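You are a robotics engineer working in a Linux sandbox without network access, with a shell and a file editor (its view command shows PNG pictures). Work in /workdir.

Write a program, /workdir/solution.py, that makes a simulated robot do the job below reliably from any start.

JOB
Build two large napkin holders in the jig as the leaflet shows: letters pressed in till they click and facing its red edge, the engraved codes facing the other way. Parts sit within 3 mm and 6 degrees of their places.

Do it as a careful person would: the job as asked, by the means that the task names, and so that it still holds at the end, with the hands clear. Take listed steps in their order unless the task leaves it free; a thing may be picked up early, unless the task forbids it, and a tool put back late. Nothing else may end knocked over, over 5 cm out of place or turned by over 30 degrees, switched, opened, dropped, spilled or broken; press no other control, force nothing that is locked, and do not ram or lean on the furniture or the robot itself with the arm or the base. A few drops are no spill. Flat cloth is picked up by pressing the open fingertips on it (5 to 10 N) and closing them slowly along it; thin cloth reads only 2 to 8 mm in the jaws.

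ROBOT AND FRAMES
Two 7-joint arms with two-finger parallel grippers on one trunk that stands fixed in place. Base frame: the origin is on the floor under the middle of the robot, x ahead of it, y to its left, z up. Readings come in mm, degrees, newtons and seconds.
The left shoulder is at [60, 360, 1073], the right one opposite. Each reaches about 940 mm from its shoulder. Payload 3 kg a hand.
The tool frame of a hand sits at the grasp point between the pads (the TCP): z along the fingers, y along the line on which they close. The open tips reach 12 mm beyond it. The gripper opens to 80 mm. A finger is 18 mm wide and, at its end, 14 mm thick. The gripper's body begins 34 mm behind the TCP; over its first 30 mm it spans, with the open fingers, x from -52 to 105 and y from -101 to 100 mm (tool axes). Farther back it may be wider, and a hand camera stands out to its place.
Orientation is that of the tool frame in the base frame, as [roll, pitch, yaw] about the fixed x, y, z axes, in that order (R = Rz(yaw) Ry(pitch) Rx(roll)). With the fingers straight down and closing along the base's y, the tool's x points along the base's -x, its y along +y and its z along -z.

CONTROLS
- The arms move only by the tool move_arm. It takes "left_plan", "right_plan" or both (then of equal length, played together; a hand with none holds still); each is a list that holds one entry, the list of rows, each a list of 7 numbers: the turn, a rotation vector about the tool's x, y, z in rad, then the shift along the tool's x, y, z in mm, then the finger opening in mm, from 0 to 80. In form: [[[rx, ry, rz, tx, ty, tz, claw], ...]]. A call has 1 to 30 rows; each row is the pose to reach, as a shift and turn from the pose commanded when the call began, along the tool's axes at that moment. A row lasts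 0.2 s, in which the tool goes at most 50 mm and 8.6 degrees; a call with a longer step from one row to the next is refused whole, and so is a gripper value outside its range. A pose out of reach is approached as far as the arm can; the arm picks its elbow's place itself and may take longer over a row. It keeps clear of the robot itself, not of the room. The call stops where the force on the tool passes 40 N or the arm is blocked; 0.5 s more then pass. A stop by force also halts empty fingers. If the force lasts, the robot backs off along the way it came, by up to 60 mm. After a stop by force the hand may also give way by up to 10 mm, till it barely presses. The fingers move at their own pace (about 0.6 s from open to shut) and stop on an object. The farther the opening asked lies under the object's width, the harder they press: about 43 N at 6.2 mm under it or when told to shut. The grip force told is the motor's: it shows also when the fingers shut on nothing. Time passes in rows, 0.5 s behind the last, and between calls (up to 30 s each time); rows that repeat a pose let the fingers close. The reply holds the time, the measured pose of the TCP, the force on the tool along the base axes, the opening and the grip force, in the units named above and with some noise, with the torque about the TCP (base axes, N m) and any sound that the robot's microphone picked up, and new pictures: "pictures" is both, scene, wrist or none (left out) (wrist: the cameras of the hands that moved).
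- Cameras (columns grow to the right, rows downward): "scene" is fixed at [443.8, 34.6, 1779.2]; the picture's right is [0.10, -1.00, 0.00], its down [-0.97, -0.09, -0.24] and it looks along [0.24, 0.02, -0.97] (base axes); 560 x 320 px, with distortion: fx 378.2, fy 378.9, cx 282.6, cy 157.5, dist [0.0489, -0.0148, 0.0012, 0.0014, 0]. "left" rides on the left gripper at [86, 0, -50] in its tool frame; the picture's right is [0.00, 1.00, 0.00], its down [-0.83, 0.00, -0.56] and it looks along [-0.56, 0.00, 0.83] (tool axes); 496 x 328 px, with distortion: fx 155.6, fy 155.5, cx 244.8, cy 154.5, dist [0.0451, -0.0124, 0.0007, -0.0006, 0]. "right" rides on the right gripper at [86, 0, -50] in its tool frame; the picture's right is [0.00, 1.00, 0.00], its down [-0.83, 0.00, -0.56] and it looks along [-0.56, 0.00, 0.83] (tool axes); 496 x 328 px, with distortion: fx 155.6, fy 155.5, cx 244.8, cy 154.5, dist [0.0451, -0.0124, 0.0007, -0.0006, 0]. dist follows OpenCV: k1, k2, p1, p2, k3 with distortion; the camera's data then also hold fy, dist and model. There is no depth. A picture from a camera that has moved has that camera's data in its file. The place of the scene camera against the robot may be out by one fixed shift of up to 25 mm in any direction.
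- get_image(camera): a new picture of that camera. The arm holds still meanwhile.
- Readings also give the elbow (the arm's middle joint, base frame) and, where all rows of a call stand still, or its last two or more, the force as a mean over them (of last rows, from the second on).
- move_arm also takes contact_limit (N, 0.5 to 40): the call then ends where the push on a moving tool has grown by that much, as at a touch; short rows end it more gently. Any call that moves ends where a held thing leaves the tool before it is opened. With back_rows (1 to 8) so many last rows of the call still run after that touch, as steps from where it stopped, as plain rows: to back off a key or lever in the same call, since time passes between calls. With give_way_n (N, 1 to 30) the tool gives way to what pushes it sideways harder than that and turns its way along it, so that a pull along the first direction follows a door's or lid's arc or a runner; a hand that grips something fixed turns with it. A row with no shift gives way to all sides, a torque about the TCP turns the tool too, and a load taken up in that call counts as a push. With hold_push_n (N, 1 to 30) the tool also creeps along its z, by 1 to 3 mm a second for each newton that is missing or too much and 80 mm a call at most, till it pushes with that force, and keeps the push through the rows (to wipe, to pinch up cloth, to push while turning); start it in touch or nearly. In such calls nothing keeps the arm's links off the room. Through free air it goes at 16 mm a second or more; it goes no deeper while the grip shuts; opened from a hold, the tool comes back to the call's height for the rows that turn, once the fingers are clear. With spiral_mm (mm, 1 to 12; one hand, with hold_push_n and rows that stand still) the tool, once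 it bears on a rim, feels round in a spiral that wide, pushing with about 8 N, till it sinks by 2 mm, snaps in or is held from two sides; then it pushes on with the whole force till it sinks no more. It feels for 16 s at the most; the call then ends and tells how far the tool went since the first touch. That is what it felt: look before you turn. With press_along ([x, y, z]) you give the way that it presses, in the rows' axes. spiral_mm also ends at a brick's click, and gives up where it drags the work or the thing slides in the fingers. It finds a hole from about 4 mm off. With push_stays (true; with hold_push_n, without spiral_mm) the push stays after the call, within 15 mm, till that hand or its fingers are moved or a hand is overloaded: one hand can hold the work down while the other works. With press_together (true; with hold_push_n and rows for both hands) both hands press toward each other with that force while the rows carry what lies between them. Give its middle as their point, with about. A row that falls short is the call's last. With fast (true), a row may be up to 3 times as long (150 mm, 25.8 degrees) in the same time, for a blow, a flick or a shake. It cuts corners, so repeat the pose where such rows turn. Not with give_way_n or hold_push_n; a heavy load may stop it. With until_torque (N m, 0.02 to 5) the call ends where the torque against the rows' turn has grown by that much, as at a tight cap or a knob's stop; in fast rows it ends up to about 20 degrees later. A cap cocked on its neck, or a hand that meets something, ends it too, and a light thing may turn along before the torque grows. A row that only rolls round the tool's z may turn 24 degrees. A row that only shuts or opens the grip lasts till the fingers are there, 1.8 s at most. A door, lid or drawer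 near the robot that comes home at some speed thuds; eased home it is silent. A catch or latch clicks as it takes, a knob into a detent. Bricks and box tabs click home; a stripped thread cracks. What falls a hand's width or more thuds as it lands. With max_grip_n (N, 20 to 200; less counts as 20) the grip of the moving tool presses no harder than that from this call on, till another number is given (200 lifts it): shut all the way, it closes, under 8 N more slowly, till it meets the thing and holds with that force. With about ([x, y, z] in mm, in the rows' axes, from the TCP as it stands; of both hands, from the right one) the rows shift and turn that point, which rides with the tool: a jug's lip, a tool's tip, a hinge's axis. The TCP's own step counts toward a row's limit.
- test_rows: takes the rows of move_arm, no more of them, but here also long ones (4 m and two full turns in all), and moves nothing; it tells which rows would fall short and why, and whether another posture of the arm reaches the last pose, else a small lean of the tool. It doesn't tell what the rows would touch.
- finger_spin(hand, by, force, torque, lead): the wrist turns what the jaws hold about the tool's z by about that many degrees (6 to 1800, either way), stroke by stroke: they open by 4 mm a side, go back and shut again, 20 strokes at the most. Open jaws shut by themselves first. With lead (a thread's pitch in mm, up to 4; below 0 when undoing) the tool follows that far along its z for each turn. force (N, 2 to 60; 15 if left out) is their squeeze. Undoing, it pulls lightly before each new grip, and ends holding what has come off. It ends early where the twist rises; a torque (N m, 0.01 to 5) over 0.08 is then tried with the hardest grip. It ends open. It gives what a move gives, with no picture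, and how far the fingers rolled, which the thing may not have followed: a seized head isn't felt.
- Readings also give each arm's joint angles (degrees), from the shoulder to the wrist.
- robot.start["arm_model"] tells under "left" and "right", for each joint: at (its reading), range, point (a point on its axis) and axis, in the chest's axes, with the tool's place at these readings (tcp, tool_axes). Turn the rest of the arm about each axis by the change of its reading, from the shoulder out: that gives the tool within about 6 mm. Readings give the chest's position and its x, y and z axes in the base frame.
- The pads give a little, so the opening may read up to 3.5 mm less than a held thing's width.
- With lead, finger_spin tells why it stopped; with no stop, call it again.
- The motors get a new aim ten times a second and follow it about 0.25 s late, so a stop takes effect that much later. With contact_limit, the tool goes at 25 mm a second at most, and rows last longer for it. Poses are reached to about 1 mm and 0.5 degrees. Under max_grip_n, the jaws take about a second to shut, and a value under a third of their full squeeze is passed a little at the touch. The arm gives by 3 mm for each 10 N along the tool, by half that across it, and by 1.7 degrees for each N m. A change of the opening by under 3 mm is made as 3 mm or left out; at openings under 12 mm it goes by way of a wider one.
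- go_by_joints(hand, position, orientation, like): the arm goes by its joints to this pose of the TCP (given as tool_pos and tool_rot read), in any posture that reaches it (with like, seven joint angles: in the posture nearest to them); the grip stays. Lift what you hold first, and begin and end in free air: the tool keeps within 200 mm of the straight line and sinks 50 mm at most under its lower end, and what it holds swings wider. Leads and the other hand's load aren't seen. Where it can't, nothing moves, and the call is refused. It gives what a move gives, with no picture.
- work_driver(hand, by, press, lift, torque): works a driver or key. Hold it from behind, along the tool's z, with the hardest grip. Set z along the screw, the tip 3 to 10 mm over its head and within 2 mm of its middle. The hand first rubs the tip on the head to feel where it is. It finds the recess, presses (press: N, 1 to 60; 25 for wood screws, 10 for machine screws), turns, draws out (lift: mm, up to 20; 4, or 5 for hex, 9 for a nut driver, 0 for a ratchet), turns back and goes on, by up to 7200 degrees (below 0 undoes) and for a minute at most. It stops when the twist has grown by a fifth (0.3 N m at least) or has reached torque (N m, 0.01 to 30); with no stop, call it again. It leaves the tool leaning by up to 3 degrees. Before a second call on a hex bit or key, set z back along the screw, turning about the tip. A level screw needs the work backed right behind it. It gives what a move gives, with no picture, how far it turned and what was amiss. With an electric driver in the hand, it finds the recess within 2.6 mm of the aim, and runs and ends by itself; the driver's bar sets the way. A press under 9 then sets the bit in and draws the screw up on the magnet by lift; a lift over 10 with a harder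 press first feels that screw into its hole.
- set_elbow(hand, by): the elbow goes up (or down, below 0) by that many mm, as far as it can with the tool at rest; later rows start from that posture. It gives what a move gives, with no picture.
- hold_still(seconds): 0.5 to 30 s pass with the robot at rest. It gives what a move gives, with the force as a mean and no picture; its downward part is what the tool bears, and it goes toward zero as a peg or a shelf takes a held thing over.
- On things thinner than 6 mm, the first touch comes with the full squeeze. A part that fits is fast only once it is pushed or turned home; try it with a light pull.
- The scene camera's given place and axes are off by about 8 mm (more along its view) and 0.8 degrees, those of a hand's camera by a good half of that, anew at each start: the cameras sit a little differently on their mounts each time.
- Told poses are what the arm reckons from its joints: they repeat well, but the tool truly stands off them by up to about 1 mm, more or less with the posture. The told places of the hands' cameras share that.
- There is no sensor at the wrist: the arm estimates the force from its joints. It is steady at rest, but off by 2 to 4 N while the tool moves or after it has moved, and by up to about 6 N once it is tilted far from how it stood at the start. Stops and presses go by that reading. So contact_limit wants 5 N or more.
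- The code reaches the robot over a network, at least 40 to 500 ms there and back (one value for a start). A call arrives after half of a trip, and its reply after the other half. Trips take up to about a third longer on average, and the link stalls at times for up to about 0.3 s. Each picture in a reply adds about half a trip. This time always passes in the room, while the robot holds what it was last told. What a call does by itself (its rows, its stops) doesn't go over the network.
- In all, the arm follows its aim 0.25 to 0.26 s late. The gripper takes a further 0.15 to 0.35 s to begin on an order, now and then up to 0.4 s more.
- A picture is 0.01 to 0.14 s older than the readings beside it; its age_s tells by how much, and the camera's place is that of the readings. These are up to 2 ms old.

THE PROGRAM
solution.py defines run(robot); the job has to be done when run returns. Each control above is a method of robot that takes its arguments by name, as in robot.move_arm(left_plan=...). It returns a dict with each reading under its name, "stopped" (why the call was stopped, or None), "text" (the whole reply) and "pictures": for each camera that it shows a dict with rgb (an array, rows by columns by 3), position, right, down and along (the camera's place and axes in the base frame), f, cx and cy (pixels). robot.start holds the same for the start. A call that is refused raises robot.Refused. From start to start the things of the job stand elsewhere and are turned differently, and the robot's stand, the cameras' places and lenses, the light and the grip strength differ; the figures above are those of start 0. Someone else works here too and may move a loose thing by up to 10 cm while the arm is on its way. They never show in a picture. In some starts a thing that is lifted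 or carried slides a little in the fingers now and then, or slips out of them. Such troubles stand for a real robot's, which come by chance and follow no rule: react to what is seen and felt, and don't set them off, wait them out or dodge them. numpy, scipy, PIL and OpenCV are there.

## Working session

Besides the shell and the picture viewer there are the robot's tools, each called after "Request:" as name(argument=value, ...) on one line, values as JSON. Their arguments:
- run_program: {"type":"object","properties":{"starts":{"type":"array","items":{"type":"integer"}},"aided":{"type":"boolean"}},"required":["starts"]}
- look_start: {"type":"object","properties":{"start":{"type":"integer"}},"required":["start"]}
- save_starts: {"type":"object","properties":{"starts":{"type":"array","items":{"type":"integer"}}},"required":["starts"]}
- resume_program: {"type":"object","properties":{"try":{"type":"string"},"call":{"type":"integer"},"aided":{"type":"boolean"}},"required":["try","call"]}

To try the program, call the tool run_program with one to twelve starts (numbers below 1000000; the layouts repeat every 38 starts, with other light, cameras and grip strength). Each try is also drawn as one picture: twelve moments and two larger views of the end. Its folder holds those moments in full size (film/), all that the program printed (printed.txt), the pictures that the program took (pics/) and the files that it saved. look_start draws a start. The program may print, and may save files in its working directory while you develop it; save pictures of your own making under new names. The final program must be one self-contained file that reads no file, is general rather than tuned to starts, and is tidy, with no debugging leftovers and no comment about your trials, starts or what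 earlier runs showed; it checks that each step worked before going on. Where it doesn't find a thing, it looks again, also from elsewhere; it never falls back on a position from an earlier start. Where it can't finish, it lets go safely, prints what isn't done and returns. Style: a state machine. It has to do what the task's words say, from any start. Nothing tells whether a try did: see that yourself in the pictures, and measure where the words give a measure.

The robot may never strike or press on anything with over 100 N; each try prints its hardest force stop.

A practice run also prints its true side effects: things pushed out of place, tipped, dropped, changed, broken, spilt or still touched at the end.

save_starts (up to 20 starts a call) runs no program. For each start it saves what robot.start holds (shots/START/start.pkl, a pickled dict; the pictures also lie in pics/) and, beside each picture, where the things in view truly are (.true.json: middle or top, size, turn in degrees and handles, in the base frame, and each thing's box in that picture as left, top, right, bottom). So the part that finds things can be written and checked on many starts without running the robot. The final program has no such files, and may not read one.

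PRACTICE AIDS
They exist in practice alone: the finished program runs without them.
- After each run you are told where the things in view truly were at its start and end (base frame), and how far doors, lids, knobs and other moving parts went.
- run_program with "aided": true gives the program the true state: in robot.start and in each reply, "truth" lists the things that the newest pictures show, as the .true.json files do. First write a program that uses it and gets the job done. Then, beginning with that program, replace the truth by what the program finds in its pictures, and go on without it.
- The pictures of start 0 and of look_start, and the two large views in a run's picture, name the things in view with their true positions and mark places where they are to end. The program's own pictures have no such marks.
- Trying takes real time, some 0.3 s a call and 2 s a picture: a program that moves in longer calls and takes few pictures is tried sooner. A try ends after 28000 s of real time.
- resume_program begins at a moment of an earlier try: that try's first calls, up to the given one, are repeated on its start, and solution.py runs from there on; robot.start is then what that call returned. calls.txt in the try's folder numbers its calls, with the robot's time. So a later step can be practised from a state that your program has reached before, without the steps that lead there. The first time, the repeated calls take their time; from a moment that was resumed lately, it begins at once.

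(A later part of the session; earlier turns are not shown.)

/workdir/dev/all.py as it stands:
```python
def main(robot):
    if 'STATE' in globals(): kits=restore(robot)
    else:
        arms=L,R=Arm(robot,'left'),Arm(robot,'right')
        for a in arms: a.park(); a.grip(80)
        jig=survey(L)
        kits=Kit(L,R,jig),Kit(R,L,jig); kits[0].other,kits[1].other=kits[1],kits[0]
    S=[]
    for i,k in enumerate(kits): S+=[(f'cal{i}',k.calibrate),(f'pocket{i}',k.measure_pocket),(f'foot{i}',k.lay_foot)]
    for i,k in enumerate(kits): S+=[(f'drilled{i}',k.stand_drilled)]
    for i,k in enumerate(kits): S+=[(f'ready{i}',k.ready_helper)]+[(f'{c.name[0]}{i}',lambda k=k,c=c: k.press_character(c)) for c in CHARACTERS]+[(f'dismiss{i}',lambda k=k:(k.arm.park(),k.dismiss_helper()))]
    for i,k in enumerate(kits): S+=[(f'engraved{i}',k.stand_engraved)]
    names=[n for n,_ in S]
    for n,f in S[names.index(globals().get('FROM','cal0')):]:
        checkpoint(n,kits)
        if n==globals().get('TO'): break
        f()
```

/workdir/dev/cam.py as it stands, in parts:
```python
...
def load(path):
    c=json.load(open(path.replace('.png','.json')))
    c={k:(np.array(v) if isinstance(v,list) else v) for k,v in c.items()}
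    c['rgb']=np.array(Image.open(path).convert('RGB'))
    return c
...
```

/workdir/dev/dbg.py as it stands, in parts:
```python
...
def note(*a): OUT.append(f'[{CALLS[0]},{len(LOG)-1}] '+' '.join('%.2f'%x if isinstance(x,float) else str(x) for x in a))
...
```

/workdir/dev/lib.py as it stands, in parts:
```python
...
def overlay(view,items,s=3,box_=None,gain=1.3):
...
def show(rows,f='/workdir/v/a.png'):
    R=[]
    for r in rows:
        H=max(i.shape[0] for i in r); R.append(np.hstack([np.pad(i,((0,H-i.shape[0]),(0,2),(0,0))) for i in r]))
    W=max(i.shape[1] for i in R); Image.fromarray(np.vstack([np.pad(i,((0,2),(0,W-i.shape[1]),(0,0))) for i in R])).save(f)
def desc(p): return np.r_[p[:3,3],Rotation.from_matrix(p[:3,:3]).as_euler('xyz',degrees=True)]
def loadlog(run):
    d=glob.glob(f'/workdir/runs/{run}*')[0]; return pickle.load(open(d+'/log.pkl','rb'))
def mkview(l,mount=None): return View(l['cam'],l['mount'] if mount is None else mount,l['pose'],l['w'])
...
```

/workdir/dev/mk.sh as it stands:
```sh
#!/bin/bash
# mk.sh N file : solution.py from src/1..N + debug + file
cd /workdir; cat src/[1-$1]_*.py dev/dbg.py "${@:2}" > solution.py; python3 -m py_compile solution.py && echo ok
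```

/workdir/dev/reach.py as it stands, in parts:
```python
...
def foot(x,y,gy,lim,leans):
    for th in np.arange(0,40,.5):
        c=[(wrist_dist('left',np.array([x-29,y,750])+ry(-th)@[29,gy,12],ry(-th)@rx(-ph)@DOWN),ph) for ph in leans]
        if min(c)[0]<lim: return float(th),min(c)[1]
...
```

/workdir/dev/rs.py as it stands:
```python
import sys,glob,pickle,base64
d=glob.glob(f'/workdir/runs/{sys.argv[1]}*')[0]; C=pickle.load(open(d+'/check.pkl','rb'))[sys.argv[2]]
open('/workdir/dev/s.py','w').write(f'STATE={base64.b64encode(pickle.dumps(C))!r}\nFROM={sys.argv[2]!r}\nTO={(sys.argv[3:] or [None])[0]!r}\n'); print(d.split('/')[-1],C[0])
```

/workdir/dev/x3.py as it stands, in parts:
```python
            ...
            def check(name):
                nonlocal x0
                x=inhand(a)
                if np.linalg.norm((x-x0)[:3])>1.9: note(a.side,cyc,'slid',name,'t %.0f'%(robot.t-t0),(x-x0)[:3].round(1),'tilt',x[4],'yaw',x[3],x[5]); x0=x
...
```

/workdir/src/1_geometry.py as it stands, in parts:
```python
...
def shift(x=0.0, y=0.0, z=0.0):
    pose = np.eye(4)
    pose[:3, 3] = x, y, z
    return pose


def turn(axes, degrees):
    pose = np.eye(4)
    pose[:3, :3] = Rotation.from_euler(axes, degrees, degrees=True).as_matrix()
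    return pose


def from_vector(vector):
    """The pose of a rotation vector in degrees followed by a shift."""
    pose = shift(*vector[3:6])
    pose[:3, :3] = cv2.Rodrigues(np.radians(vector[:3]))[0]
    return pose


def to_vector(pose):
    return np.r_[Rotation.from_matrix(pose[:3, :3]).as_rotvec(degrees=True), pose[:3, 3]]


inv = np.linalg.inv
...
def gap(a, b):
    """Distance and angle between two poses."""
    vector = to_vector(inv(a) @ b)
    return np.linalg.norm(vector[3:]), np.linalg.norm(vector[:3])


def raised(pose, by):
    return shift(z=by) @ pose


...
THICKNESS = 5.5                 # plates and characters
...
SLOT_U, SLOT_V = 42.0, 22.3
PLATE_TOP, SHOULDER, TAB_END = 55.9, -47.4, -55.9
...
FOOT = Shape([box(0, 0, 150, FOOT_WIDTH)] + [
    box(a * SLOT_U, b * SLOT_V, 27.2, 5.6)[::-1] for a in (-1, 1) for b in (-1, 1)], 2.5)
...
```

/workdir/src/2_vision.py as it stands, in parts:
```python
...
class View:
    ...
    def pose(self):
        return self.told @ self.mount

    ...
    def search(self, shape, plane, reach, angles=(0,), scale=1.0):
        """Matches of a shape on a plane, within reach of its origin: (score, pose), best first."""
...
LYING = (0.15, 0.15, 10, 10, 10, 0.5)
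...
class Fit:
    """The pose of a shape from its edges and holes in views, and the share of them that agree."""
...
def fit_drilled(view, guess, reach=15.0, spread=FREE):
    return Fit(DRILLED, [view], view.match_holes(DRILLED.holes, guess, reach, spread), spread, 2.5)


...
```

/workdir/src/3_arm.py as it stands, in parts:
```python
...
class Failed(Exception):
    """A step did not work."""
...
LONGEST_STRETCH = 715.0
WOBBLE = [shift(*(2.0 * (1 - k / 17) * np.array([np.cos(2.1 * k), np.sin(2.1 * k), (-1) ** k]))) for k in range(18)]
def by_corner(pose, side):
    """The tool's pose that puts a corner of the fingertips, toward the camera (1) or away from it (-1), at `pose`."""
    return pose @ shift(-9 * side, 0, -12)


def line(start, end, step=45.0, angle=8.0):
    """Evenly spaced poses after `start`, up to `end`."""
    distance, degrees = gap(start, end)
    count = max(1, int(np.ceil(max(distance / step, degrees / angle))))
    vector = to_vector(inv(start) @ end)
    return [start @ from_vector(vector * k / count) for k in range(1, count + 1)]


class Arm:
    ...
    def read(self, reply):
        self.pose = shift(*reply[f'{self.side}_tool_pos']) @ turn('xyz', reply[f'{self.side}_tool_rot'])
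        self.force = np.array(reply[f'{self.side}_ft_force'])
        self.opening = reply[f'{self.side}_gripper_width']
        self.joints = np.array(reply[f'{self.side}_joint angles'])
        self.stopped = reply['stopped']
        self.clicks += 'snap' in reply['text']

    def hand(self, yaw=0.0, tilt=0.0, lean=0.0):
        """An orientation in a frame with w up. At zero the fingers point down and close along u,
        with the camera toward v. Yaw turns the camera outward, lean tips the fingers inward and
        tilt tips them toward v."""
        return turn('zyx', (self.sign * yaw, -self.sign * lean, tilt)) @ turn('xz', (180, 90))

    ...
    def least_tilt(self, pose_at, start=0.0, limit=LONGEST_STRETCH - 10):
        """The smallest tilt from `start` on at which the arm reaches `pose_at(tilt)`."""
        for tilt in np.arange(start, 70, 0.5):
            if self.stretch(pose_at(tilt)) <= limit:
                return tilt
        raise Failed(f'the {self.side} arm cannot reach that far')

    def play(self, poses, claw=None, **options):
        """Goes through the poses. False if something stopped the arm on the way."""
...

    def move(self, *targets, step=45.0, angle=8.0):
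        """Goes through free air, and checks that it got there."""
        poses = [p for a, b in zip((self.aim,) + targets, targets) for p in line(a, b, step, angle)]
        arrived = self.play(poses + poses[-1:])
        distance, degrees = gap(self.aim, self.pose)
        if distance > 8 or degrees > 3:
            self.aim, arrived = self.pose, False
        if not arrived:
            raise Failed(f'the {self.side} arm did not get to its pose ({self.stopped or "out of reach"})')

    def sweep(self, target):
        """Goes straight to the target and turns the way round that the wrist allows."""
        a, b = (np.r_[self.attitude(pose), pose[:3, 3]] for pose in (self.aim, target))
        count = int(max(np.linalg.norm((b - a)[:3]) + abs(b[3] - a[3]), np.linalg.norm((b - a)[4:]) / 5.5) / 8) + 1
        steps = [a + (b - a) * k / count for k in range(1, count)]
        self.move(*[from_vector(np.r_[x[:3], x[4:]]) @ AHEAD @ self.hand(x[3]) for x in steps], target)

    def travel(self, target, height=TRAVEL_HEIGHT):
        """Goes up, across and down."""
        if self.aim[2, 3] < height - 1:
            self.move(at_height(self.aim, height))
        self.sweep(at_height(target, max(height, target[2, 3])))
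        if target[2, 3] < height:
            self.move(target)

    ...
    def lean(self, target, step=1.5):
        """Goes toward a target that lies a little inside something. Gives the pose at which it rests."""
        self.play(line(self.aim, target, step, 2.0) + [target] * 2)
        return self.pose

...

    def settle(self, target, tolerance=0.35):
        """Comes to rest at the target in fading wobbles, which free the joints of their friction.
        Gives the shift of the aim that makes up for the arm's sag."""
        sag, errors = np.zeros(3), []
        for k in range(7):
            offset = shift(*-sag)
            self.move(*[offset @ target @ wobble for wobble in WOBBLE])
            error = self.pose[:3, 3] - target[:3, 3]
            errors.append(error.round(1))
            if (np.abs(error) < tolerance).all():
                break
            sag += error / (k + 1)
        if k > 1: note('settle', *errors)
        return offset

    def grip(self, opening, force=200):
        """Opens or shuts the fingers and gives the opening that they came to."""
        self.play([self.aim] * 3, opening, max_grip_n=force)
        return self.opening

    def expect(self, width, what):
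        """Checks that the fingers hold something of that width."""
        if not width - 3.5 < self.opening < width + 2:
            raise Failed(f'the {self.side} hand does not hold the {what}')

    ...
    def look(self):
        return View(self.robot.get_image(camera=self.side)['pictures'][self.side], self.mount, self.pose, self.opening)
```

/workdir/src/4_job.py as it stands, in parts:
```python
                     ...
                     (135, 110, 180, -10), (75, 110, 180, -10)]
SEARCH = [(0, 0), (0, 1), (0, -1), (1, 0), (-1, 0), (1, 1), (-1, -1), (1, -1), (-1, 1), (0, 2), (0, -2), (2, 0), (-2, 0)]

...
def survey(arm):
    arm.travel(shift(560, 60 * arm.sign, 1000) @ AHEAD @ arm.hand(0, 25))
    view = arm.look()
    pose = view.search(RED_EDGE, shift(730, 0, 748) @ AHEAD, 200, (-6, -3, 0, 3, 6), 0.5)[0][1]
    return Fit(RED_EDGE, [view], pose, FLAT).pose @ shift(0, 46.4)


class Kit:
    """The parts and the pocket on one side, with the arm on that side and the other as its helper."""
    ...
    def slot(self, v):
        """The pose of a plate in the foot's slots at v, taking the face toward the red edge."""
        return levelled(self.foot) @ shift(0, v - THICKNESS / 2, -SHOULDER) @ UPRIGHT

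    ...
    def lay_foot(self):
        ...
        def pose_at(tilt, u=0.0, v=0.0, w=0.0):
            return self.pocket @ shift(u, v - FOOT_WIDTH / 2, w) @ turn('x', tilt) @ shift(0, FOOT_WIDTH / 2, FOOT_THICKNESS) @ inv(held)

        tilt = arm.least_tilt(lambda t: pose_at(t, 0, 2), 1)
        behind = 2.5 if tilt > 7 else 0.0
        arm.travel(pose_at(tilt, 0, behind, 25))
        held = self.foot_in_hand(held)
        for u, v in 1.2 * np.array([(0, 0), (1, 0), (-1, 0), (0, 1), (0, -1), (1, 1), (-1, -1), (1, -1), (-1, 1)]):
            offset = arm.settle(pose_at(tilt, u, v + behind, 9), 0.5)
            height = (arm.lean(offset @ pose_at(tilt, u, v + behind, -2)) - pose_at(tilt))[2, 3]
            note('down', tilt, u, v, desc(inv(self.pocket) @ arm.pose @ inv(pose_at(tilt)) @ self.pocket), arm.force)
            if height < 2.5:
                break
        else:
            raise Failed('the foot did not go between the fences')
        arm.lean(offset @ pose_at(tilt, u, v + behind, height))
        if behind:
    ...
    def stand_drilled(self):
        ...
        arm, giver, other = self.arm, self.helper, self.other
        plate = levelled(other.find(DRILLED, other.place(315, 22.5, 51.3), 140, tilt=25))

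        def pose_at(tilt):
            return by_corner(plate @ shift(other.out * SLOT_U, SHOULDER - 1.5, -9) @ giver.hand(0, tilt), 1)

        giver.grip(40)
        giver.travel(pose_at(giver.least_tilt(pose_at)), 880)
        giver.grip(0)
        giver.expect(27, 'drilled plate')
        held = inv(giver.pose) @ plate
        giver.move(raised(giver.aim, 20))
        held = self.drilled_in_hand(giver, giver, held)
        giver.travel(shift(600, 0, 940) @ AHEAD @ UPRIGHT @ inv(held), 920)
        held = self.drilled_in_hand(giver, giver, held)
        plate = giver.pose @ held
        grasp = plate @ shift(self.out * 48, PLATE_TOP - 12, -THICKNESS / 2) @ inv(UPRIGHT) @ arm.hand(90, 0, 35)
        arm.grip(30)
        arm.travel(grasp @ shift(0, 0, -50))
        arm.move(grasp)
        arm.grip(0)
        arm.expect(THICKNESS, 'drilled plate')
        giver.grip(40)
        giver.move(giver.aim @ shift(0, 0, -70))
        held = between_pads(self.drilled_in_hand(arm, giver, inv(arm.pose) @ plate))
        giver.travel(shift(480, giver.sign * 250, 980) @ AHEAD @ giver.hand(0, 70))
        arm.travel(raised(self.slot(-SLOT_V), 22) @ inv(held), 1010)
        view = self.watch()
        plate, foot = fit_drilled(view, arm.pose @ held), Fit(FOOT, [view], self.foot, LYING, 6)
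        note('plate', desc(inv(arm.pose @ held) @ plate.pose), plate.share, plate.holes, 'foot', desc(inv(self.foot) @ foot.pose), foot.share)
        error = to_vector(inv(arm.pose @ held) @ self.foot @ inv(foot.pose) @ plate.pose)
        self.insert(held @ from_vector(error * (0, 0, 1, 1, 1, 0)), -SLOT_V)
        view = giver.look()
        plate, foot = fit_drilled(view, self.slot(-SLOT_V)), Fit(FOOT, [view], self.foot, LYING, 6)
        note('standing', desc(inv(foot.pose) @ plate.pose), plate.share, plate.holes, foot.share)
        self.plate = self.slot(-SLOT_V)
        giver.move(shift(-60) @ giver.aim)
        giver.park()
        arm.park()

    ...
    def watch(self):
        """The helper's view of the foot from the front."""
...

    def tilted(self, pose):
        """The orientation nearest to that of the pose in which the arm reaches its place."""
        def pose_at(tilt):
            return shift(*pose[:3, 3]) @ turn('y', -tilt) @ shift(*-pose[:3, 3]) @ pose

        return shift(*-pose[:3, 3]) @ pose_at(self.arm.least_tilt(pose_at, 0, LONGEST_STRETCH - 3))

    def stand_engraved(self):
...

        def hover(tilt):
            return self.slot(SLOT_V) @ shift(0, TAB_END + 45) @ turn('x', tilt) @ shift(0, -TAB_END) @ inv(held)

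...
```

```bash
cd /workdir; cat > dev/t1.py <<'E'
exec(open('/workdir/dev/lib.py').read())
L=loadlog('043_start36')
l=L[43]; print([ (t['name'],t['centre'],t['yaw']) for t in l['truth'] if 'plate' in t['name'] or 'block' in t['name']])
v=mkview(l)
E
python3 dev/t1.py; sed -n 176,186p runs/043_start36/calls.txt | cut -c1-400; cat runs/043_start36/printed.txt | cut -c1-300
```

```text
[('large engraved plate', [595.0, 270.0, 804.0], -90.0), ('large drilled plate', [728.0, 270.0, 797.0], -90.0), ('large engraved plate', [595.0, -360.0, 804.0], -90.0), ('large drilled plate', [683.0, 50.0, 805.0], -90.0)]
176 313.4 s move_arm
177 313.6 s get_image
178 315.6 s move_arm
179 316.7 s move_arm
180 318.4 s move_arm
181 319.8 s move_arm
182 321.5 s move_arm
[174,42] == drilled1
[177,43] find [-0.17 -0.47  0.13  0.04 -0.2   0.11] 0.79 0.95 10
[182,43] FAILED the left hand does not hold the drilled plate
```

View /workdir/runs/043_start36/film.png

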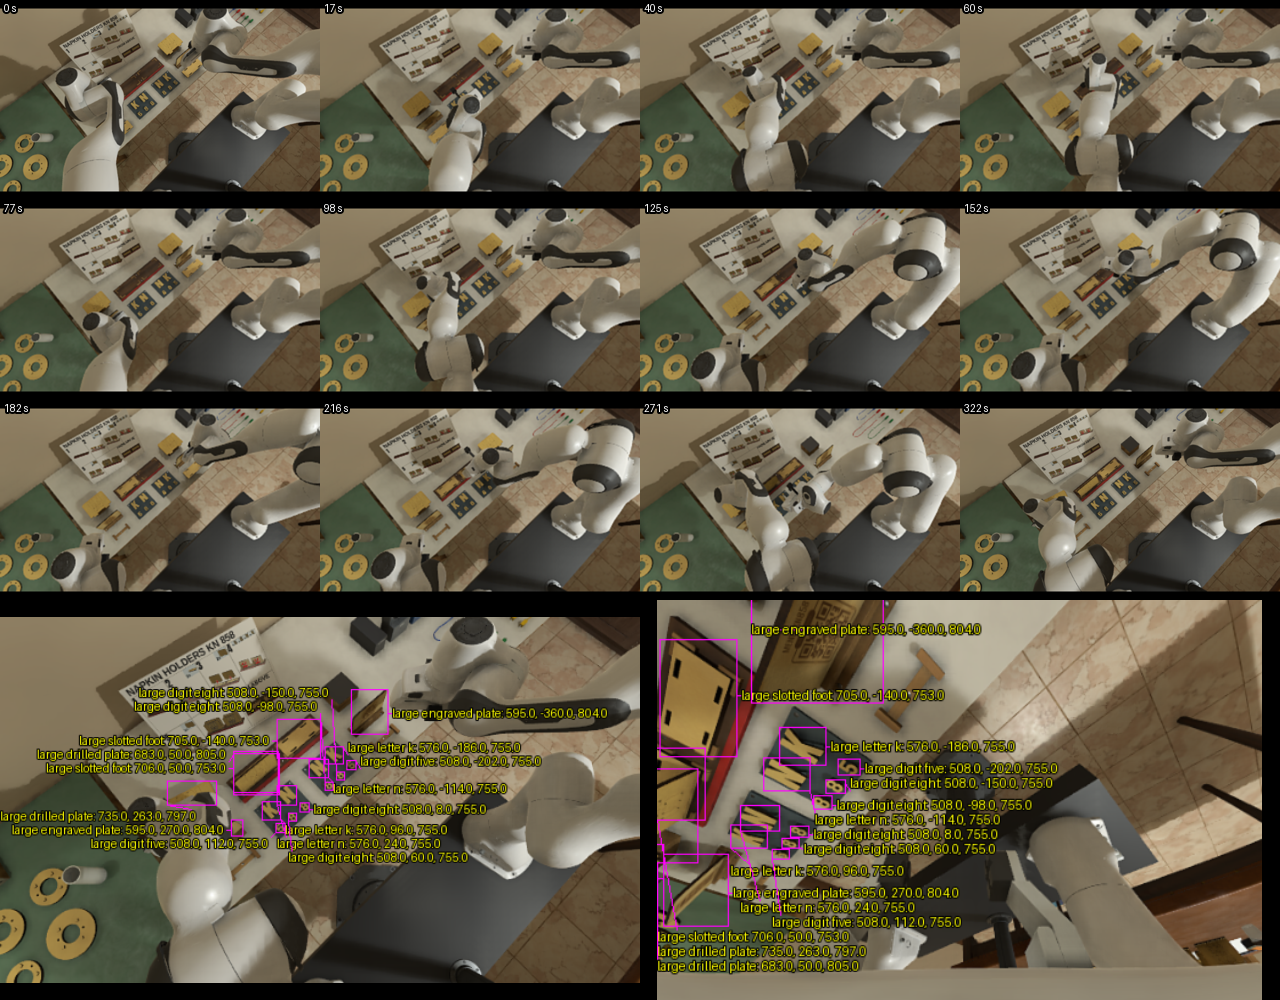

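```bash
cd /workdir; python3 - <<'E'
import re
p='src/4_job.py'; s=open(p).read()
old=s[s.index("        def pose_at(tilt):\n            return by_corner(plate @ shift(other.out"):s.index("        giver.grip(0)\n        giver.expect(27")]
new='''        def pose_at(tilt, clear=-0.8):
            return by_corner(plate @ shift(other.out * SLOT_U, SHOULDER - clear, -9) @ giver.hand(0, tilt), 1)

        tilt = giver.least_tilt(pose_at)
        giver.grip(38)
        giver.travel(pose_at(tilt, 7), 880)
        giver.lean(giver.settle(pose_at(tilt, 4), 0.5) @ pose_at(tilt))
'''
s=s.replace(old,new); open(p,'w').write(s)
E
cat > dev/x1.py <<'E'
def insert(self, held, v):
    arm = self.arm
    def pose_at(tilt, height=0.0, across=0.0, behind=0.0):
        tabs = shift(0, TAB_END, -THICKNESS / 2)
        return self.slot(v) @ shift(across, height, -behind) @ tabs @ turn('x', tilt) @ inv(tabs) @ inv(held)
    tilt = arm.least_tilt(pose_at, 0, LONGEST_STRETCH - 3)
    for across, behind in [(0,0)]+[(0,b) for b in (-.7,.7,-1.4,1.4,-2.1,2.1,-2.8,2.8)]+[(a,0) for a in (-.7,.7,-1.4,1.4,-2.1,2.1,-2.8,2.8)]+[(0,0)]:
        arm.move(pose_at(tilt, 14, across, behind))
        o=arm.settle(pose_at(tilt, 12, across, behind))
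        T=self.helper.look().truth; f0=arm.force
        arm.lean(o@pose_at(tilt,3.5,across,behind))
        note('try',across,behind,to_vector(inv(self.slot(v))@arm.pose@held),arm.force-f0,[(t['centre'],t['yaw'],t['tilt']) for t in T if ('drilled' in t['name'] or 'foot' in t['name']) and abs(t['centre'][1]-self.foot[1,3])<30])
    raise Failed('stop')
Kit.insert=insert
E
python3 dev/rs.py 043_start17 drilled1; dev/mk.sh 5 dev/s.py dev/x1.py dev/all.py; python3 -c "
import pickle;print(pickle.load(open('/workdir/runs/043_start17/log.pkl','rb'))[47]['truth'][0])"
```

```text
043_start17 178
ok
{'name': 'large slotted foot', 'centre': [855.0, 151.0, 753.0], 'size': [150.0, 58.0, 9.0], 'yaw': -90.0, 'tilt': 0, 'foot_top_z': [749.0, 758.0]}
```

Request:
resume_program(try="043_start17", call=178, aided=true)

```text
start 17: the program ran to its end; ended at 612 s after 135 calls; force stops 0; side effects: nh plate0 is still touched; picture: runs/044_start17/film.png
truly, at the start (base frame, mm): large slotted foot middle [655.0, 370.0, 758.0], turned -90.0 degrees; large engraved plate middle [745.0, 370.0, 804.0], turned -90.0 degrees; large drilled plate middle [878.0, 370.0, 797.0], turned -90.0 degrees; large slotted foot middle [655.0, -260.0, 758.0], turned -90.0 degrees; large engraved plate middle [745.0, -260.0, 804.0], turned -90.0 degrees; large drilled plate middle [878.0, -260.0, 797.0], turned -90.0 degrees; large letter k middle [726.0, 196.0, 755.0], turned -90.0 degrees; large letter n middle [726.0, 124.0, 755.0], turned -90.0 degrees; large digit eight middle [658.0, 160.0, 755.0], turned -90.0 degrees; large digit five middle [658.0, 212.0, 755.0], turned -90.0 degrees; large digit eight middle [658.0, 108.0, 755.0], turned -90.0 degrees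; large letter k middle [726.0, -86.0, 755.0], turned -90.0 degrees; large letter n middle [726.0, -14.0, 755.0], turned -90.0 degrees; large digit eight middle [658.0, 2.0, 755.0], turned -90.0 degrees; large digit five middle [658.0, -102.0, 755.0], turned -90.0 degrees; large digit eight middle [658.0, -50.0, 755.0], turned -90.0 degrees
truly, at the end (base frame, mm): large slotted foot middle [855.0, 151.0, 753.0], turned -90.0 degrees; large engraved plate middle [745.0, 370.0, 804.0], turned -90.0 degrees; large drilled plate middle [835.0, -37.0, 814.0], turned -90.0 degrees; large slotted foot middle [855.0, -39.0, 753.0], turned -90.0 degrees; large engraved plate middle [745.0, -260.0, 804.0], turned -90.0 degrees; large drilled plate middle [833.0, 151.0, 805.0], turned -90.0 degrees; large letter k middle [726.0, 196.0, 755.0], turned -90.0 degrees; large letter n middle [726.0, 124.0, 755.0], turned -90.0 degrees; large digit eight middle [658.0, 160.0, 755.0], turned -90.0 degrees; large digit five middle [658.0, 212.0, 755.0], turned -90.0 degrees; large digit eight middle [658.0, 108.0, 755.0], turned -90.0 degrees; large letter k middle [726.0, -86.0, 755.0], turned -90.0 degrees; large letter n middle [726.0, -14.0, 755.0], turned -90.0 degrees; large digit eight middle [658.0, 2.0, 755.0], turned -90.0 degrees; large digit five middle [658.0, -102.0, 755.0], turned -90.0 degrees; large digit eight middle [658.0, -50.0, 755.0], turned -90.0 degrees
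[311,21] settle [-0.4  1.5  0.1] [-0.1 -0.3  0.7] [-0.2 -0.1  0.6] [ 0.2 -0.2  0.6] [ 0.2  0.  -0.2]
[313,22] try 0 0 [ 0.16 -0.1  -0.13  0.3  10.75 -1.07] [-1.3 -1.1 10.6] [([834.0, -37.0, 815.0], -90.0, 90), ([855.0, -39.0, 753.0], -90.0, 0)]
[313,22] FAILED stop
```

```bash
cd /workdir; cut -c1-200 runs/044_start17/notes.txt | grep -v settle
```

```text
[178,-1] == drilled1
[181,0] find [ 0.46 -0.22 -0.13 -0.05 -0.41 -0.01] 0.82 0.96 10
[191,1] held [ 0.99  0.55  0.23 -0.25 -0.36  0.6 ] 0.50 7
[195,2] held [ 0.64  1.32 -0.4  -0.7   0.46 -0.26] 0.54 7
[202,3] held [ 0.5  -0.02  1.52  0.1   0.19 -0.18] 0.68 8
[211,4] plate [-1.24  1.65 -0.61  0.22  0.06  0.01] 0.47 9 foot [-2.44  1.73  0.21  0.03  0.05  0.03] 0.40
[217,5] try 0 0 [ 0.08  0.06  0.07  0.45 11.09 -1.19] [-1.6 -1.  11.8] [([834.0, -37.0, 814.0], -90.0, 90), ([855.0, -39.0, 753.0], -90.0, 0)]
[221,6] try 0 -0.70 [ 0.16  0.   -0.13  0.4  11.05  0.31] [-1.6 -1.5 11.7] [([833.0, -37.0, 814.0], -90.0, 90), ([855.0, -39.0, 753.0], -90.0, 0)]
[228,7] try 0 0.70 [ 0.08  0.16 -0.03  0.18 11.28 -1.31] [-1.5 -0.3 10.5] [([835.0, -37.0, 815.0], -90.0, 90), ([855.0, -39.0, 753.0], -90.0, 0)]
[232,8] try 0 -1.40 [ 0.08  0.06 -0.03  0.17 11.38  1.01] [-1.5 -1.8 10.3] [([832.0, -37.0, 815.0], -90.0, 90), ([855.0, -39.0, 753.0], -90.0, 0)]
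[240,9] try 0 1.40 [ 0.16  0.1  -0.04  0.38 11.27 -2.01] [-1.1 -0.4 11.7] [([835.0, -37.0, 815.0], -90.0, 90), ([855.0, -39.0, 753.0], -90.0, 0)]
[244,10] try 0 -2.10 [ 0.16  0.    0.07  0.14 10.99  1.71] [-0.7 -0.9 10.8] [([831.0, -37.0, 815.0], -90.0, 90), ([855.0, -39.0, 753.0], -90.0, 0)]
[249,11] try 0 2.10 [ 0.16  0.1  -0.04  0.38 11.07 -2.41] [-0.8  0.7 11.7] [([836.0, -37.0, 815.0], -90.0, 90), ([855.0, -39.0, 753.0], -90.0, 0)]
[254,12] try 0 -2.80 [ 0.08  0.06 -0.03  0.57 11.08  2.41] [-0.6  0.  10.4] [([831.0, -37.0, 815.0], -90.0, 90), ([855.0, -39.0, 753.0], -90.0, 0)]
[259,13] try 0 2.80 [ 0.16  0.1  -0.04  0.19 11.07 -3.31] [-1.7  0.  10.5] [([837.0, -37.0, 815.0], -90.0, 90), ([855.0, -39.0, 753.0], -90.0, 0)]
[264,14] try -0.70 0 [ 0.08  0.06 -0.03 -0.62 10.88 -0.69] [-1.6 -1.9  9.8] [([834.0, -36.0, 815.0], -90.0, 90), ([855.0, -39.0, 753.0], -90.0, 0)]
[270,15] try 0.70 0 [ 0.16  0.1  -0.04  0.98 10.77 -0.61] [-0.9 -1.8 10.5] [([834.0, -38.0, 815.0], -90.0, 90), ([855.0, -39.0, 753.0], -90.0, 0)]
[275,16] try -1.40 0 [ 0.08  0.06 -0.23 -0.87 10.94 -0.59] [-1.   0.  10.1] [([834.0, -36.0, 815.0], -90.0, 90), ([855.0, -39.0, 753.0], -90.0, 0)]
[280,17] try 1.40 0 [-0.08  0.07  0.37  2.07  3.46  0.45] [-1.5 -1.8  1.3] [([834.0, -38.0, 815.0], -90.0, 90), ([855.0, -39.0, 753.0], -90.0, 0)]
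[286,18] try -2.10 0 [-0.16  0.03 -0.63 -1.57  6.97 -0.13] [-1.  -1.9  4.9] [([834.0, -37.0, 813.0], -90.0, 90), ([856.0, -39.0, 753.0], -90.0, 0)]
[291,19] try 2.10 0 [ 0.08 -0.04 -0.13  2.09  4.26  0.34] [0.5 0.3 2. ] [([834.0, -40.0, 814.0], -90.0, 90), ([856.0, -41.0, 753.0], -90.0, 0)]
[296,20] try -2.80 0 [ 0.25 -0.05 -0.44 -2.42 11.19 -0.91] [-0.4 -1.9 10.1] [([834.0, -35.0, 814.0], -90.0, 90), ([856.0, -39.0, 753.0], -90.0, 0)]
[305,21] try 2.80 0 [ 0.08 -0.04  0.07  3.04  3.69  0.44] [ 1.3 -0.3  0.3] [([834.0, -40.0, 815.0], -90.0, 90), ([856.0, -40.0, 753.0], -90.0, 0)]
[313,22] try 0 0 [ 0.16 -0.1  -0.13  0.3  10.75 -1.07] [-1.3 -1.1 10.6] [([834.0, -37.0, 815.0], -90.0, 90), ([855.0, -39.0, 753.0], -90.0, 0)]
[313,22] FAILED stop
```

```bash
cd /workdir; cat > dev/t1.py <<'E'
exec(open('/workdir/dev/lib.py').read())
L=loadlog('044_start17'); C=pickle.load(open('/workdir/runs/044_start17/check.pkl','rb'))['drilled1'][1][1]['kit']
rows=[]
for i in (4,5):
    v=mkview(L[i]); f=Fit(FOOT,[v],C['foot'],LYING,6); print(desc(v.pose),desc(inv(C['foot'])@f.pose))
    rows.append([overlay(v,[(FOOT,f.pose)] if i==4 else [],4)[300:1000,500:1600]])
show(rows)
E
python3 dev/t1.py
```

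```text
[ 707.75   29.68  939.51 -153.37   -7.47 -102.73] [-2.44  1.73  0.21  0.03  0.05  0.03]
[ 707.45   29.78  939.61 -153.35   -7.47 -102.73] [-4.91  0.94  0.33  0.02 -0.06 -0.25]
```

View /workdir/v/a.png

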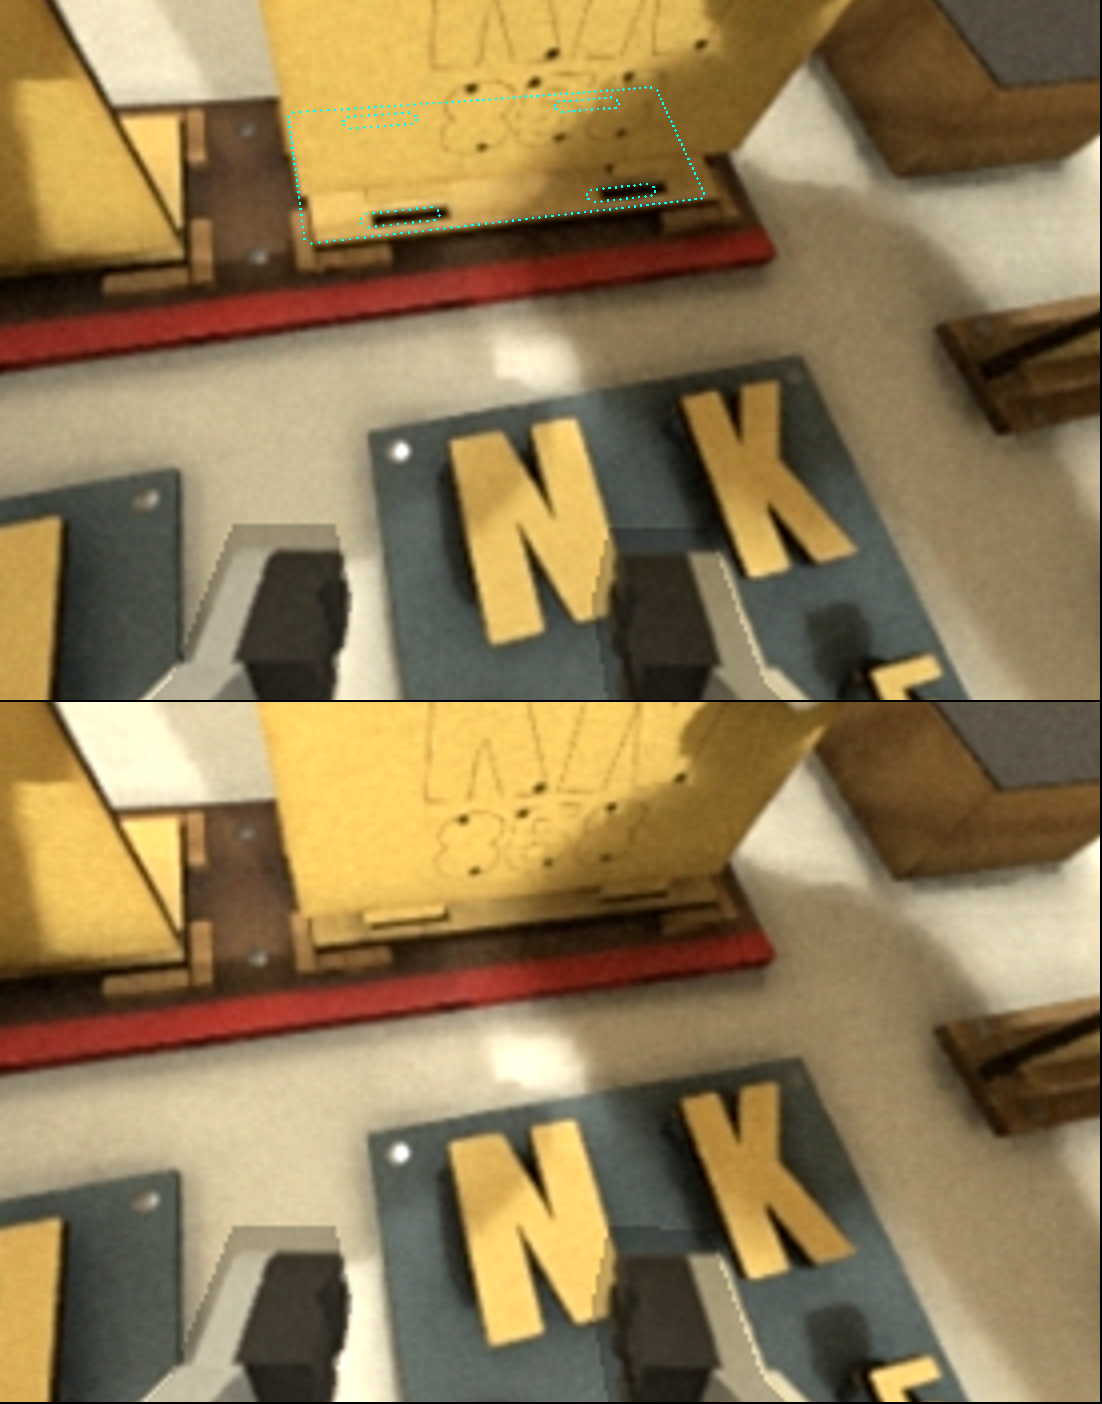

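```bash
cd /workdir; python3 - <<'E'
p='src/3_arm.py'; s=open(p).read()
old=s[s.index("    def move(self"):s.index("    def sweep(self")]
new='''    def move(self, *targets, step=45.0, angle=8.0):
        """Goes through free air, and checks that it got there."""
        for _ in range(2):
            poses = [p for a, b in zip((self.aim,) + targets, targets) for p in line(a, b, step, angle)]
            if not self.play(poses + poses[-1:]):
                break
            distance, degrees = gap(self.aim, self.pose)
            if distance < 6 and degrees < 2:
                return
            note('off', to_vector(inv(self.aim) @ self.pose))
            self.aim, targets = self.pose, targets[-1:]
        raise Failed(f'the {self.side} arm did not get to its pose ({self.stopped or "out of reach"})')

'''
s=s.replace(old,new)
old=s[s.index("    def settle(self"):s.index("    def grip(self")]
new='''    def settle(self, target, tolerance=0.35):
        """Comes to rest at the target in fading wobbles, which free the joints of their friction.
        What is left of the error is the arm's sag, and goes into `aim`."""
        errors = []
        for k in range(6):
            self.move(*[target @ wobble for wobble in WOBBLE])
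            error = self.pose[:3, 3] - target[:3, 3]
            errors.append(error.round(1))
            if gap(self.pose, target)[1] > 0.7:
                self.aim = self.pose
            elif (np.abs(error) < tolerance).all():
                break
            else:
                self.aim = shift(*error / (k + 1)) @ self.aim
        if k > 2: note('settle', *errors)

'''
s=s.replace(old,new); open(p,'w').write(s)

p='src/4_job.py'; s=open(p).read()
s=s.replace("        giver.lean(giver.settle(pose_at(tilt, 4), 0.5) @ pose_at(tilt))\n","        giver.settle(pose_at(tilt, 4), 0.6)\n        giver.lean(pose_at(tilt))\n")
s=s.replace("offset = arm.settle(pose_at(tilt, u, v + behind, 9), 0.5)","arm.settle(pose_at(tilt, u, v + behind, 9), 0.5)").replace("offset @ ","")
old=s[s.index("        arm.travel(raised(self.slot(-SLOT_V), 22)"):s.index("        view = giver.look()\n        plate, foot")]
new='''        arm.travel(self.hover(held, -SLOT_V, 80), 1010)
        view = self.watch()
        foot = Fit(FOOT, [view], view.search(FOOT, self.foot, 8)[0][1], (0.4, 0.4, 1, 5, 5, 3))
        arm.move(self.hover(held, -SLOT_V, 16))
        plate = fit_drilled(giver.look(), arm.pose @ held)
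        note('plate', desc(inv(arm.pose @ held) @ plate.pose), plate.share, plate.holes, 'foot', desc(inv(self.foot) @ foot.pose), foot.share)
        error = to_vector(inv(arm.pose @ held) @ shift(*(self.foot - foot.pose)[:3, 3]) @ plate.pose)
        self.insert(held @ from_vector(error * (0, 0, 1, 1, 1, 0)), -SLOT_V)
'''
s=s.replace(old,new)
s=s.replace('''        plate, foot = fit_drilled(view, self.slot(-SLOT_V)), Fit(FOOT, [view], self.foot, LYING, 6)
        note('standing', desc(inv(foot.pose) @ plate.pose), plate.share, plate.holes, foot.share)
''','''        plate = fit_drilled(view, self.slot(-SLOT_V))
        note('standing', desc(inv(self.slot(-SLOT_V)) @ shift(*(self.foot - foot.pose)[:3, 3]) @ plate.pose), plate.share, plate.holes)
''')
old=s[s.index("    def insert(self"):s.index("    def tilted(self")]
new='''    def hover(self, held, v, height, across=0.0, behind=0.0, tilt=None):
        """The arm's pose with the held plate that high over the slots at v, its top tipped toward
        the robot as far as the arm's reach asks for."""
        def pose_at(t):
            tabs = shift(0, TAB_END, -THICKNESS / 2)
            return self.slot(v) @ shift(across, height, -behind) @ tabs @ turn('x', t) @ inv(tabs) @ inv(held)

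        return pose_at(self.arm.least_tilt(pose_at, 0, LONGEST_STRETCH - 3) if tilt is None else tilt)

    def insert(self, held, v):
        """Tries the held plate's tabs on the slots at v till they go in, and lets go of it."""
        arm = self.arm
        for across, behind in (1.6, 1.3) * np.array(SEARCH):
            seat = self.hover(held, v, 0, across, behind)
            arm.move(raised(seat, 15))
            arm.settle(raised(seat, 13), 0.5)
            height = (arm.lean(raised(seat, 3.5), 2.5) - seat)[2, 3]
            if height < 5.5:
                height = (arm.lean(raised(seat, -3), 2.5) - seat)[2, 3]
            note('insert', across, behind, desc(inv(self.slot(v)) @ arm.pose @ held), arm.force)
            if height < 3:
                break
        else:
            raise Failed('the tabs did not find their slots')
        arm.lean(raised(seat, height))
        arm.grip(14)
        upright = self.hover(held, v, height, across, behind, 0)
        arm.move(shift(*upright[:3, 3]) @ self.tilted(upright), step=3)
        arm.move(arm.aim @ shift(0, 0, -50))

'''
s=s.replace(old,new)
old=s[s.index("\n        def hover(tilt):"):s.index("        arm.look()\n        view = self.watch()\n        front")]
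s=s.replace(old,"        arm.travel(self.hover(held, SLOT_V, 45), 990)\n")
s=s.replace("SEARCH = [(0, 0), (0, 1), (0, -1), (1, 0), (-1, 0), (1, 1), (-1, -1), (1, -1), (-1, 1), (0, 2), (0, -2), (2, 0), (-2, 0)]","SEARCH = sorted(((a, b) for a in range(-2, 3) for b in range(-2, 3) if abs(a * b) < 4), key=lambda p: p[0] ** 2 + 1.1 * p[1] ** 2)")
open(p,'w').write(s)
p='src/5_chars.py'; s=open(p).read()
s=s.replace("offset = arm.settle","arm.settle").replace("offset @ ","")
open(p,'w').write(s)
E
grep -n offset src/[345]*.py; echo "TO='ready0'" > dev/s.py; dev/mk.sh 5 dev/s.py dev/all.py
```

```text
ok
```

Request:
run_program(starts=[36,17,27,20], aided=true)

```text
start 36: the program ran to its end; ended at 389 s after 230 calls; force stops 0; side effects: none; picture: runs/045_start36/film.png
truly, at the start (base frame, mm): large slotted foot middle [505.0, 270.0, 758.0], turned -90.0 degrees; large engraved plate middle [595.0, 270.0, 804.0], turned -90.0 degrees; large drilled plate middle [728.0, 270.0, 797.0], turned -90.0 degrees; large slotted foot middle [505.0, -360.0, 758.0], turned -90.0 degrees; large engraved plate middle [595.0, -360.0, 804.0], turned -90.0 degrees; large drilled plate middle [728.0, -360.0, 797.0], turned -90.0 degrees; large letter k middle [576.0, 96.0, 755.0], turned -90.0 degrees; large letter n middle [576.0, 24.0, 755.0], turned -90.0 degrees; large digit eight middle [508.0, 60.0, 755.0], turned -90.0 degrees; large digit five middle [508.0, 112.0, 755.0], turned -90.0 degrees; large digit eight middle [508.0, 8.0, 755.0], turned -90.0 degrees; large letter k middle [576.0, -186.0, 755.0], turned -90.0 degrees; large letter n middle [576.0, -114.0, 755.0], turned -90.0 degrees; large digit eight middle [508.0, -98.0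, 755.0], turned -90.0 degrees; large digit five middle [508.0, -202.0, 755.0], turned -90.0 degrees; large digit eight middle [508.0, -150.0, 755.0], turned -90.0 degrees
truly, at the end (base frame, mm): large slotted foot middle [706.0, 50.0, 753.0], turned -90.0 degrees; large engraved plate middle [595.0, 270.0, 804.0], turned -90.0 degrees; large drilled plate middle [683.0, -141.0, 805.0], turned -90.0 degrees; large slotted foot middle [705.0, -140.0, 753.0], turned -90.0 degrees; large engraved plate middle [595.0, -360.0, 804.0], turned -90.0 degrees; large drilled plate middle [684.0, 50.0, 805.0], turned -90.0 degrees; large letter k middle [576.0, 96.0, 755.0], turned -90.0 degrees; large letter n middle [576.0, 24.0, 755.0], turned -90.0 degrees; large digit eight middle [508.0, 60.0, 755.0], turned -90.0 degrees; large digit five middle [508.0, 112.0, 755.0], turned -90.0 degrees; large digit eight middle [508.0, 8.0, 755.0], turned -90.0 degrees; large letter k middle [576.0, -186.0, 755.0], turned -90.0 degrees; large letter n middle [576.0, -114.0, 755.0], turned -90.0 degrees; large digit eight middle [508.0, -98.0, 755.0], turned -90.0 degrees; large digit five middle [508.0, -202.0, 755.0], turned -90.0 degrees; large digit eight middle [508.0, -150.0, 755.0], turned -90.0 degrees
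ALL DONE

start 17: the program ran to its end; ended at 265 s after 148 calls; force stops 0; side effects: nh foot1 is still touched; nh jig is still touched; picture: runs/045_start17/film.png
truly, at the start (base frame, mm): large slotted foot middle [655.0, 370.0, 758.0], turned -90.0 degrees; large engraved plate middle [745.0, 370.0, 804.0], turned -90.0 degrees; large drilled plate middle [878.0, 370.0, 797.0], turned -90.0 degrees; large slotted foot middle [655.0, -260.0, 758.0], turned -90.0 degrees; large engraved plate middle [745.0, -260.0, 804.0], turned -90.0 degrees; large drilled plate middle [878.0, -260.0, 797.0], turned -90.0 degrees; large letter k middle [726.0, 196.0, 755.0], turned -90.0 degrees; large letter n middle [726.0, 124.0, 755.0], turned -90.0 degrees; large digit eight middle [658.0, 160.0, 755.0], turned -90.0 degrees; large digit five middle [658.0, 212.0, 755.0], turned -90.0 degrees; large digit eight middle [658.0, 108.0, 755.0], turned -90.0 degrees; large letter k middle [726.0, -86.0, 755.0], turned -90.0 degrees; large letter n middle [726.0, -14.0, 755.0], turned -90.0 degrees; large digit eight middle [658.0, 2.0, 755.0], turned -90.0 degrees; large digit five middle [658.0, -102.0, 755.0], turned -90.0 degrees; large digit eight middle [658.0, -50.0, 755.0], turned -90.0 degrees
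truly, at the end (base frame, mm): large slotted foot middle [855.0, 149.0, 753.0], turned -90.0 degrees; large engraved plate middle [745.0, 370.0, 804.0], turned -90.0 degrees; large drilled plate middle [878.0, 370.0, 797.0], turned -90.0 degrees; large slotted foot middle [856.0, -39.0, 763.0], turned -90.0 degrees; large engraved plate middle [745.0, -260.0, 804.0], turned -90.0 degrees; large letter k middle [726.0, 196.0, 755.0], turned -90.0 degrees; large letter n middle [726.0, 124.0, 755.0], turned -90.0 degrees; large digit eight middle [658.0, 160.0, 755.0], turned -90.0 degrees; large digit five middle [658.0, 212.0, 755.0], turned -90.0 degrees; large digit eight middle [658.0, 108.0, 755.0], turned -90.0 degrees; large letter k middle [726.0, -86.0, 755.0], turned -90.0 degrees; large letter n middle [726.0, -14.0, 755.0], turned -90.0 degrees; large digit eight middle [658.0, 2.0, 755.0], turned -90.0 degrees; large digit five middle [658.0, -102.0, 755.0], turned -90.0 degrees; large digit eight middle [658.0, -50.0, 755.0], turned -90.0 degrees; napkin holder leaflet middle [1122.0, -26.0, 873.0], turned -99.0 degrees
[146,35] down 15.50 1.20 -1.20 [ 0.9   1.4   3.64 -0.39 -0.12  0.19] [-1.1  0.2 10.2]
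[148,35] down 15.50 -1.20 1.20 [-0.96  3.16  3.64 -0.51  0.07  0.12] [-1.3  0.6 10.6]
[148,35] FAILED the foot did not go between the fences

start 27: the program ran to its end; ended at 374 s after 236 calls; force stops 0; side effects: none; picture: runs/045_start27/film.png
truly, at the start (base frame, mm): large slotted foot middle [555.0, 320.0, 758.0], turned -90.0 degrees; large engraved plate middle [645.0, 320.0, 804.0], turned -90.0 degrees; large drilled plate middle [778.0, 320.0, 797.0], turned -90.0 degrees; large slotted foot middle [555.0, -310.0, 758.0], turned -90.0 degrees; large engraved plate middle [645.0, -310.0, 804.0], turned -90.0 degrees; large drilled plate middle [777.0, -310.0, 797.0], turned -90.0 degrees; large letter k middle [626.0, 146.0, 755.0], turned -90.0 degrees; large letter n middle [626.0, 74.0, 755.0], turned -90.0 degrees; large digit eight middle [558.0, 110.0, 755.0], turned -90.0 degrees; large digit five middle [558.0, 162.0, 755.0], turned -90.0 degrees; large digit eight middle [558.0, 58.0, 755.0], turned -90.0 degrees; large letter k middle [626.0, -136.0, 755.0], turned -90.0 degrees; large letter n middle [626.0, -64.0, 755.0], turned -90.0 degrees; large digit eight middle [558.0, -48.0, 755.0], turned -90.0 degrees; large digit five middle [558.0, -152.0, 755.0], turned -90.0 degrees; large digit eight middle [558.0, -100.0, 755.0], turned -90.0 degrees
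truly, at the end (base frame, mm): large slotted foot middle [754.0, 100.0, 753.0], turned -90.0 degrees; large engraved plate middle [645.0, 320.0, 804.0], turned -90.0 degrees; large drilled plate middle [733.0, -90.0, 805.0], turned -90.0 degrees; large slotted foot middle [755.0, -90.0, 753.0], turned -90.0 degrees; large engraved plate middle [645.0, -310.0, 804.0], turned -90.0 degrees; large drilled plate middle [732.0, 101.0, 805.0], turned -90.0 degrees; large letter k middle [626.0, 146.0, 755.0], turned -90.0 degrees; large letter n middle [626.0, 74.0, 755.0], turned -90.0 degrees; large digit eight middle [558.0, 110.0, 755.0], turned -90.0 degrees; large digit five middle [558.0, 162.0, 755.0], turned -90.0 degrees; large digit eight middle [558.0, 58.0, 755.0], turned -90.0 degrees; large letter k middle [626.0, -136.0, 755.0], turned -90.0 degrees; large letter n middle [626.0, -64.0, 755.0], turned -90.0 degrees; large digit eight middle [558.0, -48.0, 755.0], turned -90.0 degrees; large digit five middle [558.0, -152.0, 755.0], turned -90.0 degrees; large digit eight middle [558.0, -100.0, 755.0], turned -90.0 degrees
ALL DONE

start 20: the program ran to its end; ended at 400 s after 232 calls; force stops 0; side effects: none; picture: runs/045_start20/film.png
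truly, at the start (base frame, mm): large slotted foot middle [605.0, 270.0, 758.0], turned -90.0 degrees; large engraved plate middle [695.0, 270.0, 804.0], turned -90.0 degrees; large drilled plate middle [828.0, 270.0, 797.0], turned -90.0 degrees; large slotted foot middle [605.0, -360.0, 758.0], turned -90.0 degrees; large engraved plate middle [695.0, -360.0, 804.0], turned -90.0 degrees; large drilled plate middle [828.0, -360.0, 797.0], turned -90.0 degrees; large letter k middle [676.0, 96.0, 755.0], turned -90.0 degrees; large letter n middle [676.0, 24.0, 755.0], turned -90.0 degrees; large digit eight middle [608.0, 60.0, 755.0], turned -90.0 degrees; large digit five middle [608.0, 112.0, 755.0], turned -90.0 degrees; large digit eight middle [608.0, 8.0, 755.0], turned -90.0 degrees; large letter k middle [676.0, -186.0, 755.0], turned -90.0 degrees; large letter n middle [676.0, -114.0, 755.0], turned -90.0 degrees; large digit eight middle [608.0, -98.0, 755.0], turned -90.0 degrees; large digit five middle [608.0, -202.0, 755.0], turned -90.0 degrees; large digit eight middle [608.0, -150.0, 755.0], turned -90.0 degrees
truly, at the end (base frame, mm): large slotted foot middle [806.0, 50.0, 753.0], turned -90.0 degrees; large engraved plate middle [695.0, 270.0, 804.0], turned -90.0 degrees; large drilled plate middle [782.0, -140.0, 805.0], turned -90.0 degrees; large slotted foot middle [805.0, -140.0, 753.0], turned -90.0 degrees; large engraved plate middle [695.0, -360.0, 804.0], turned -90.0 degrees; large drilled plate middle [783.0, 49.0, 805.0], turned -90.0 degrees; large letter k middle [676.0, 96.0, 755.0], turned -90.0 degrees; large letter n middle [676.0, 24.0, 755.0], turned -90.0 degrees; large digit eight middle [608.0, 60.0, 755.0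], turned -90.0 degrees; large digit five middle [608.0, 112.0, 755.0], turned -90.0 degrees; large digit eight middle [608.0, 8.0, 755.0], turned -90.0 degrees; large letter k middle [676.0, -186.0, 755.0], turned -90.0 degrees; large letter n middle [676.0, -114.0, 755.0], turned -90.0 degrees; large digit eight middle [608.0, -98.0, 755.0], turned -90.0 degrees; large digit five middle [608.0, -202.0, 755.0], turned -90.0 degrees; large digit eight middle [608.0, -150.0, 755.0], turned -90.0 degrees
ALL DONE
```

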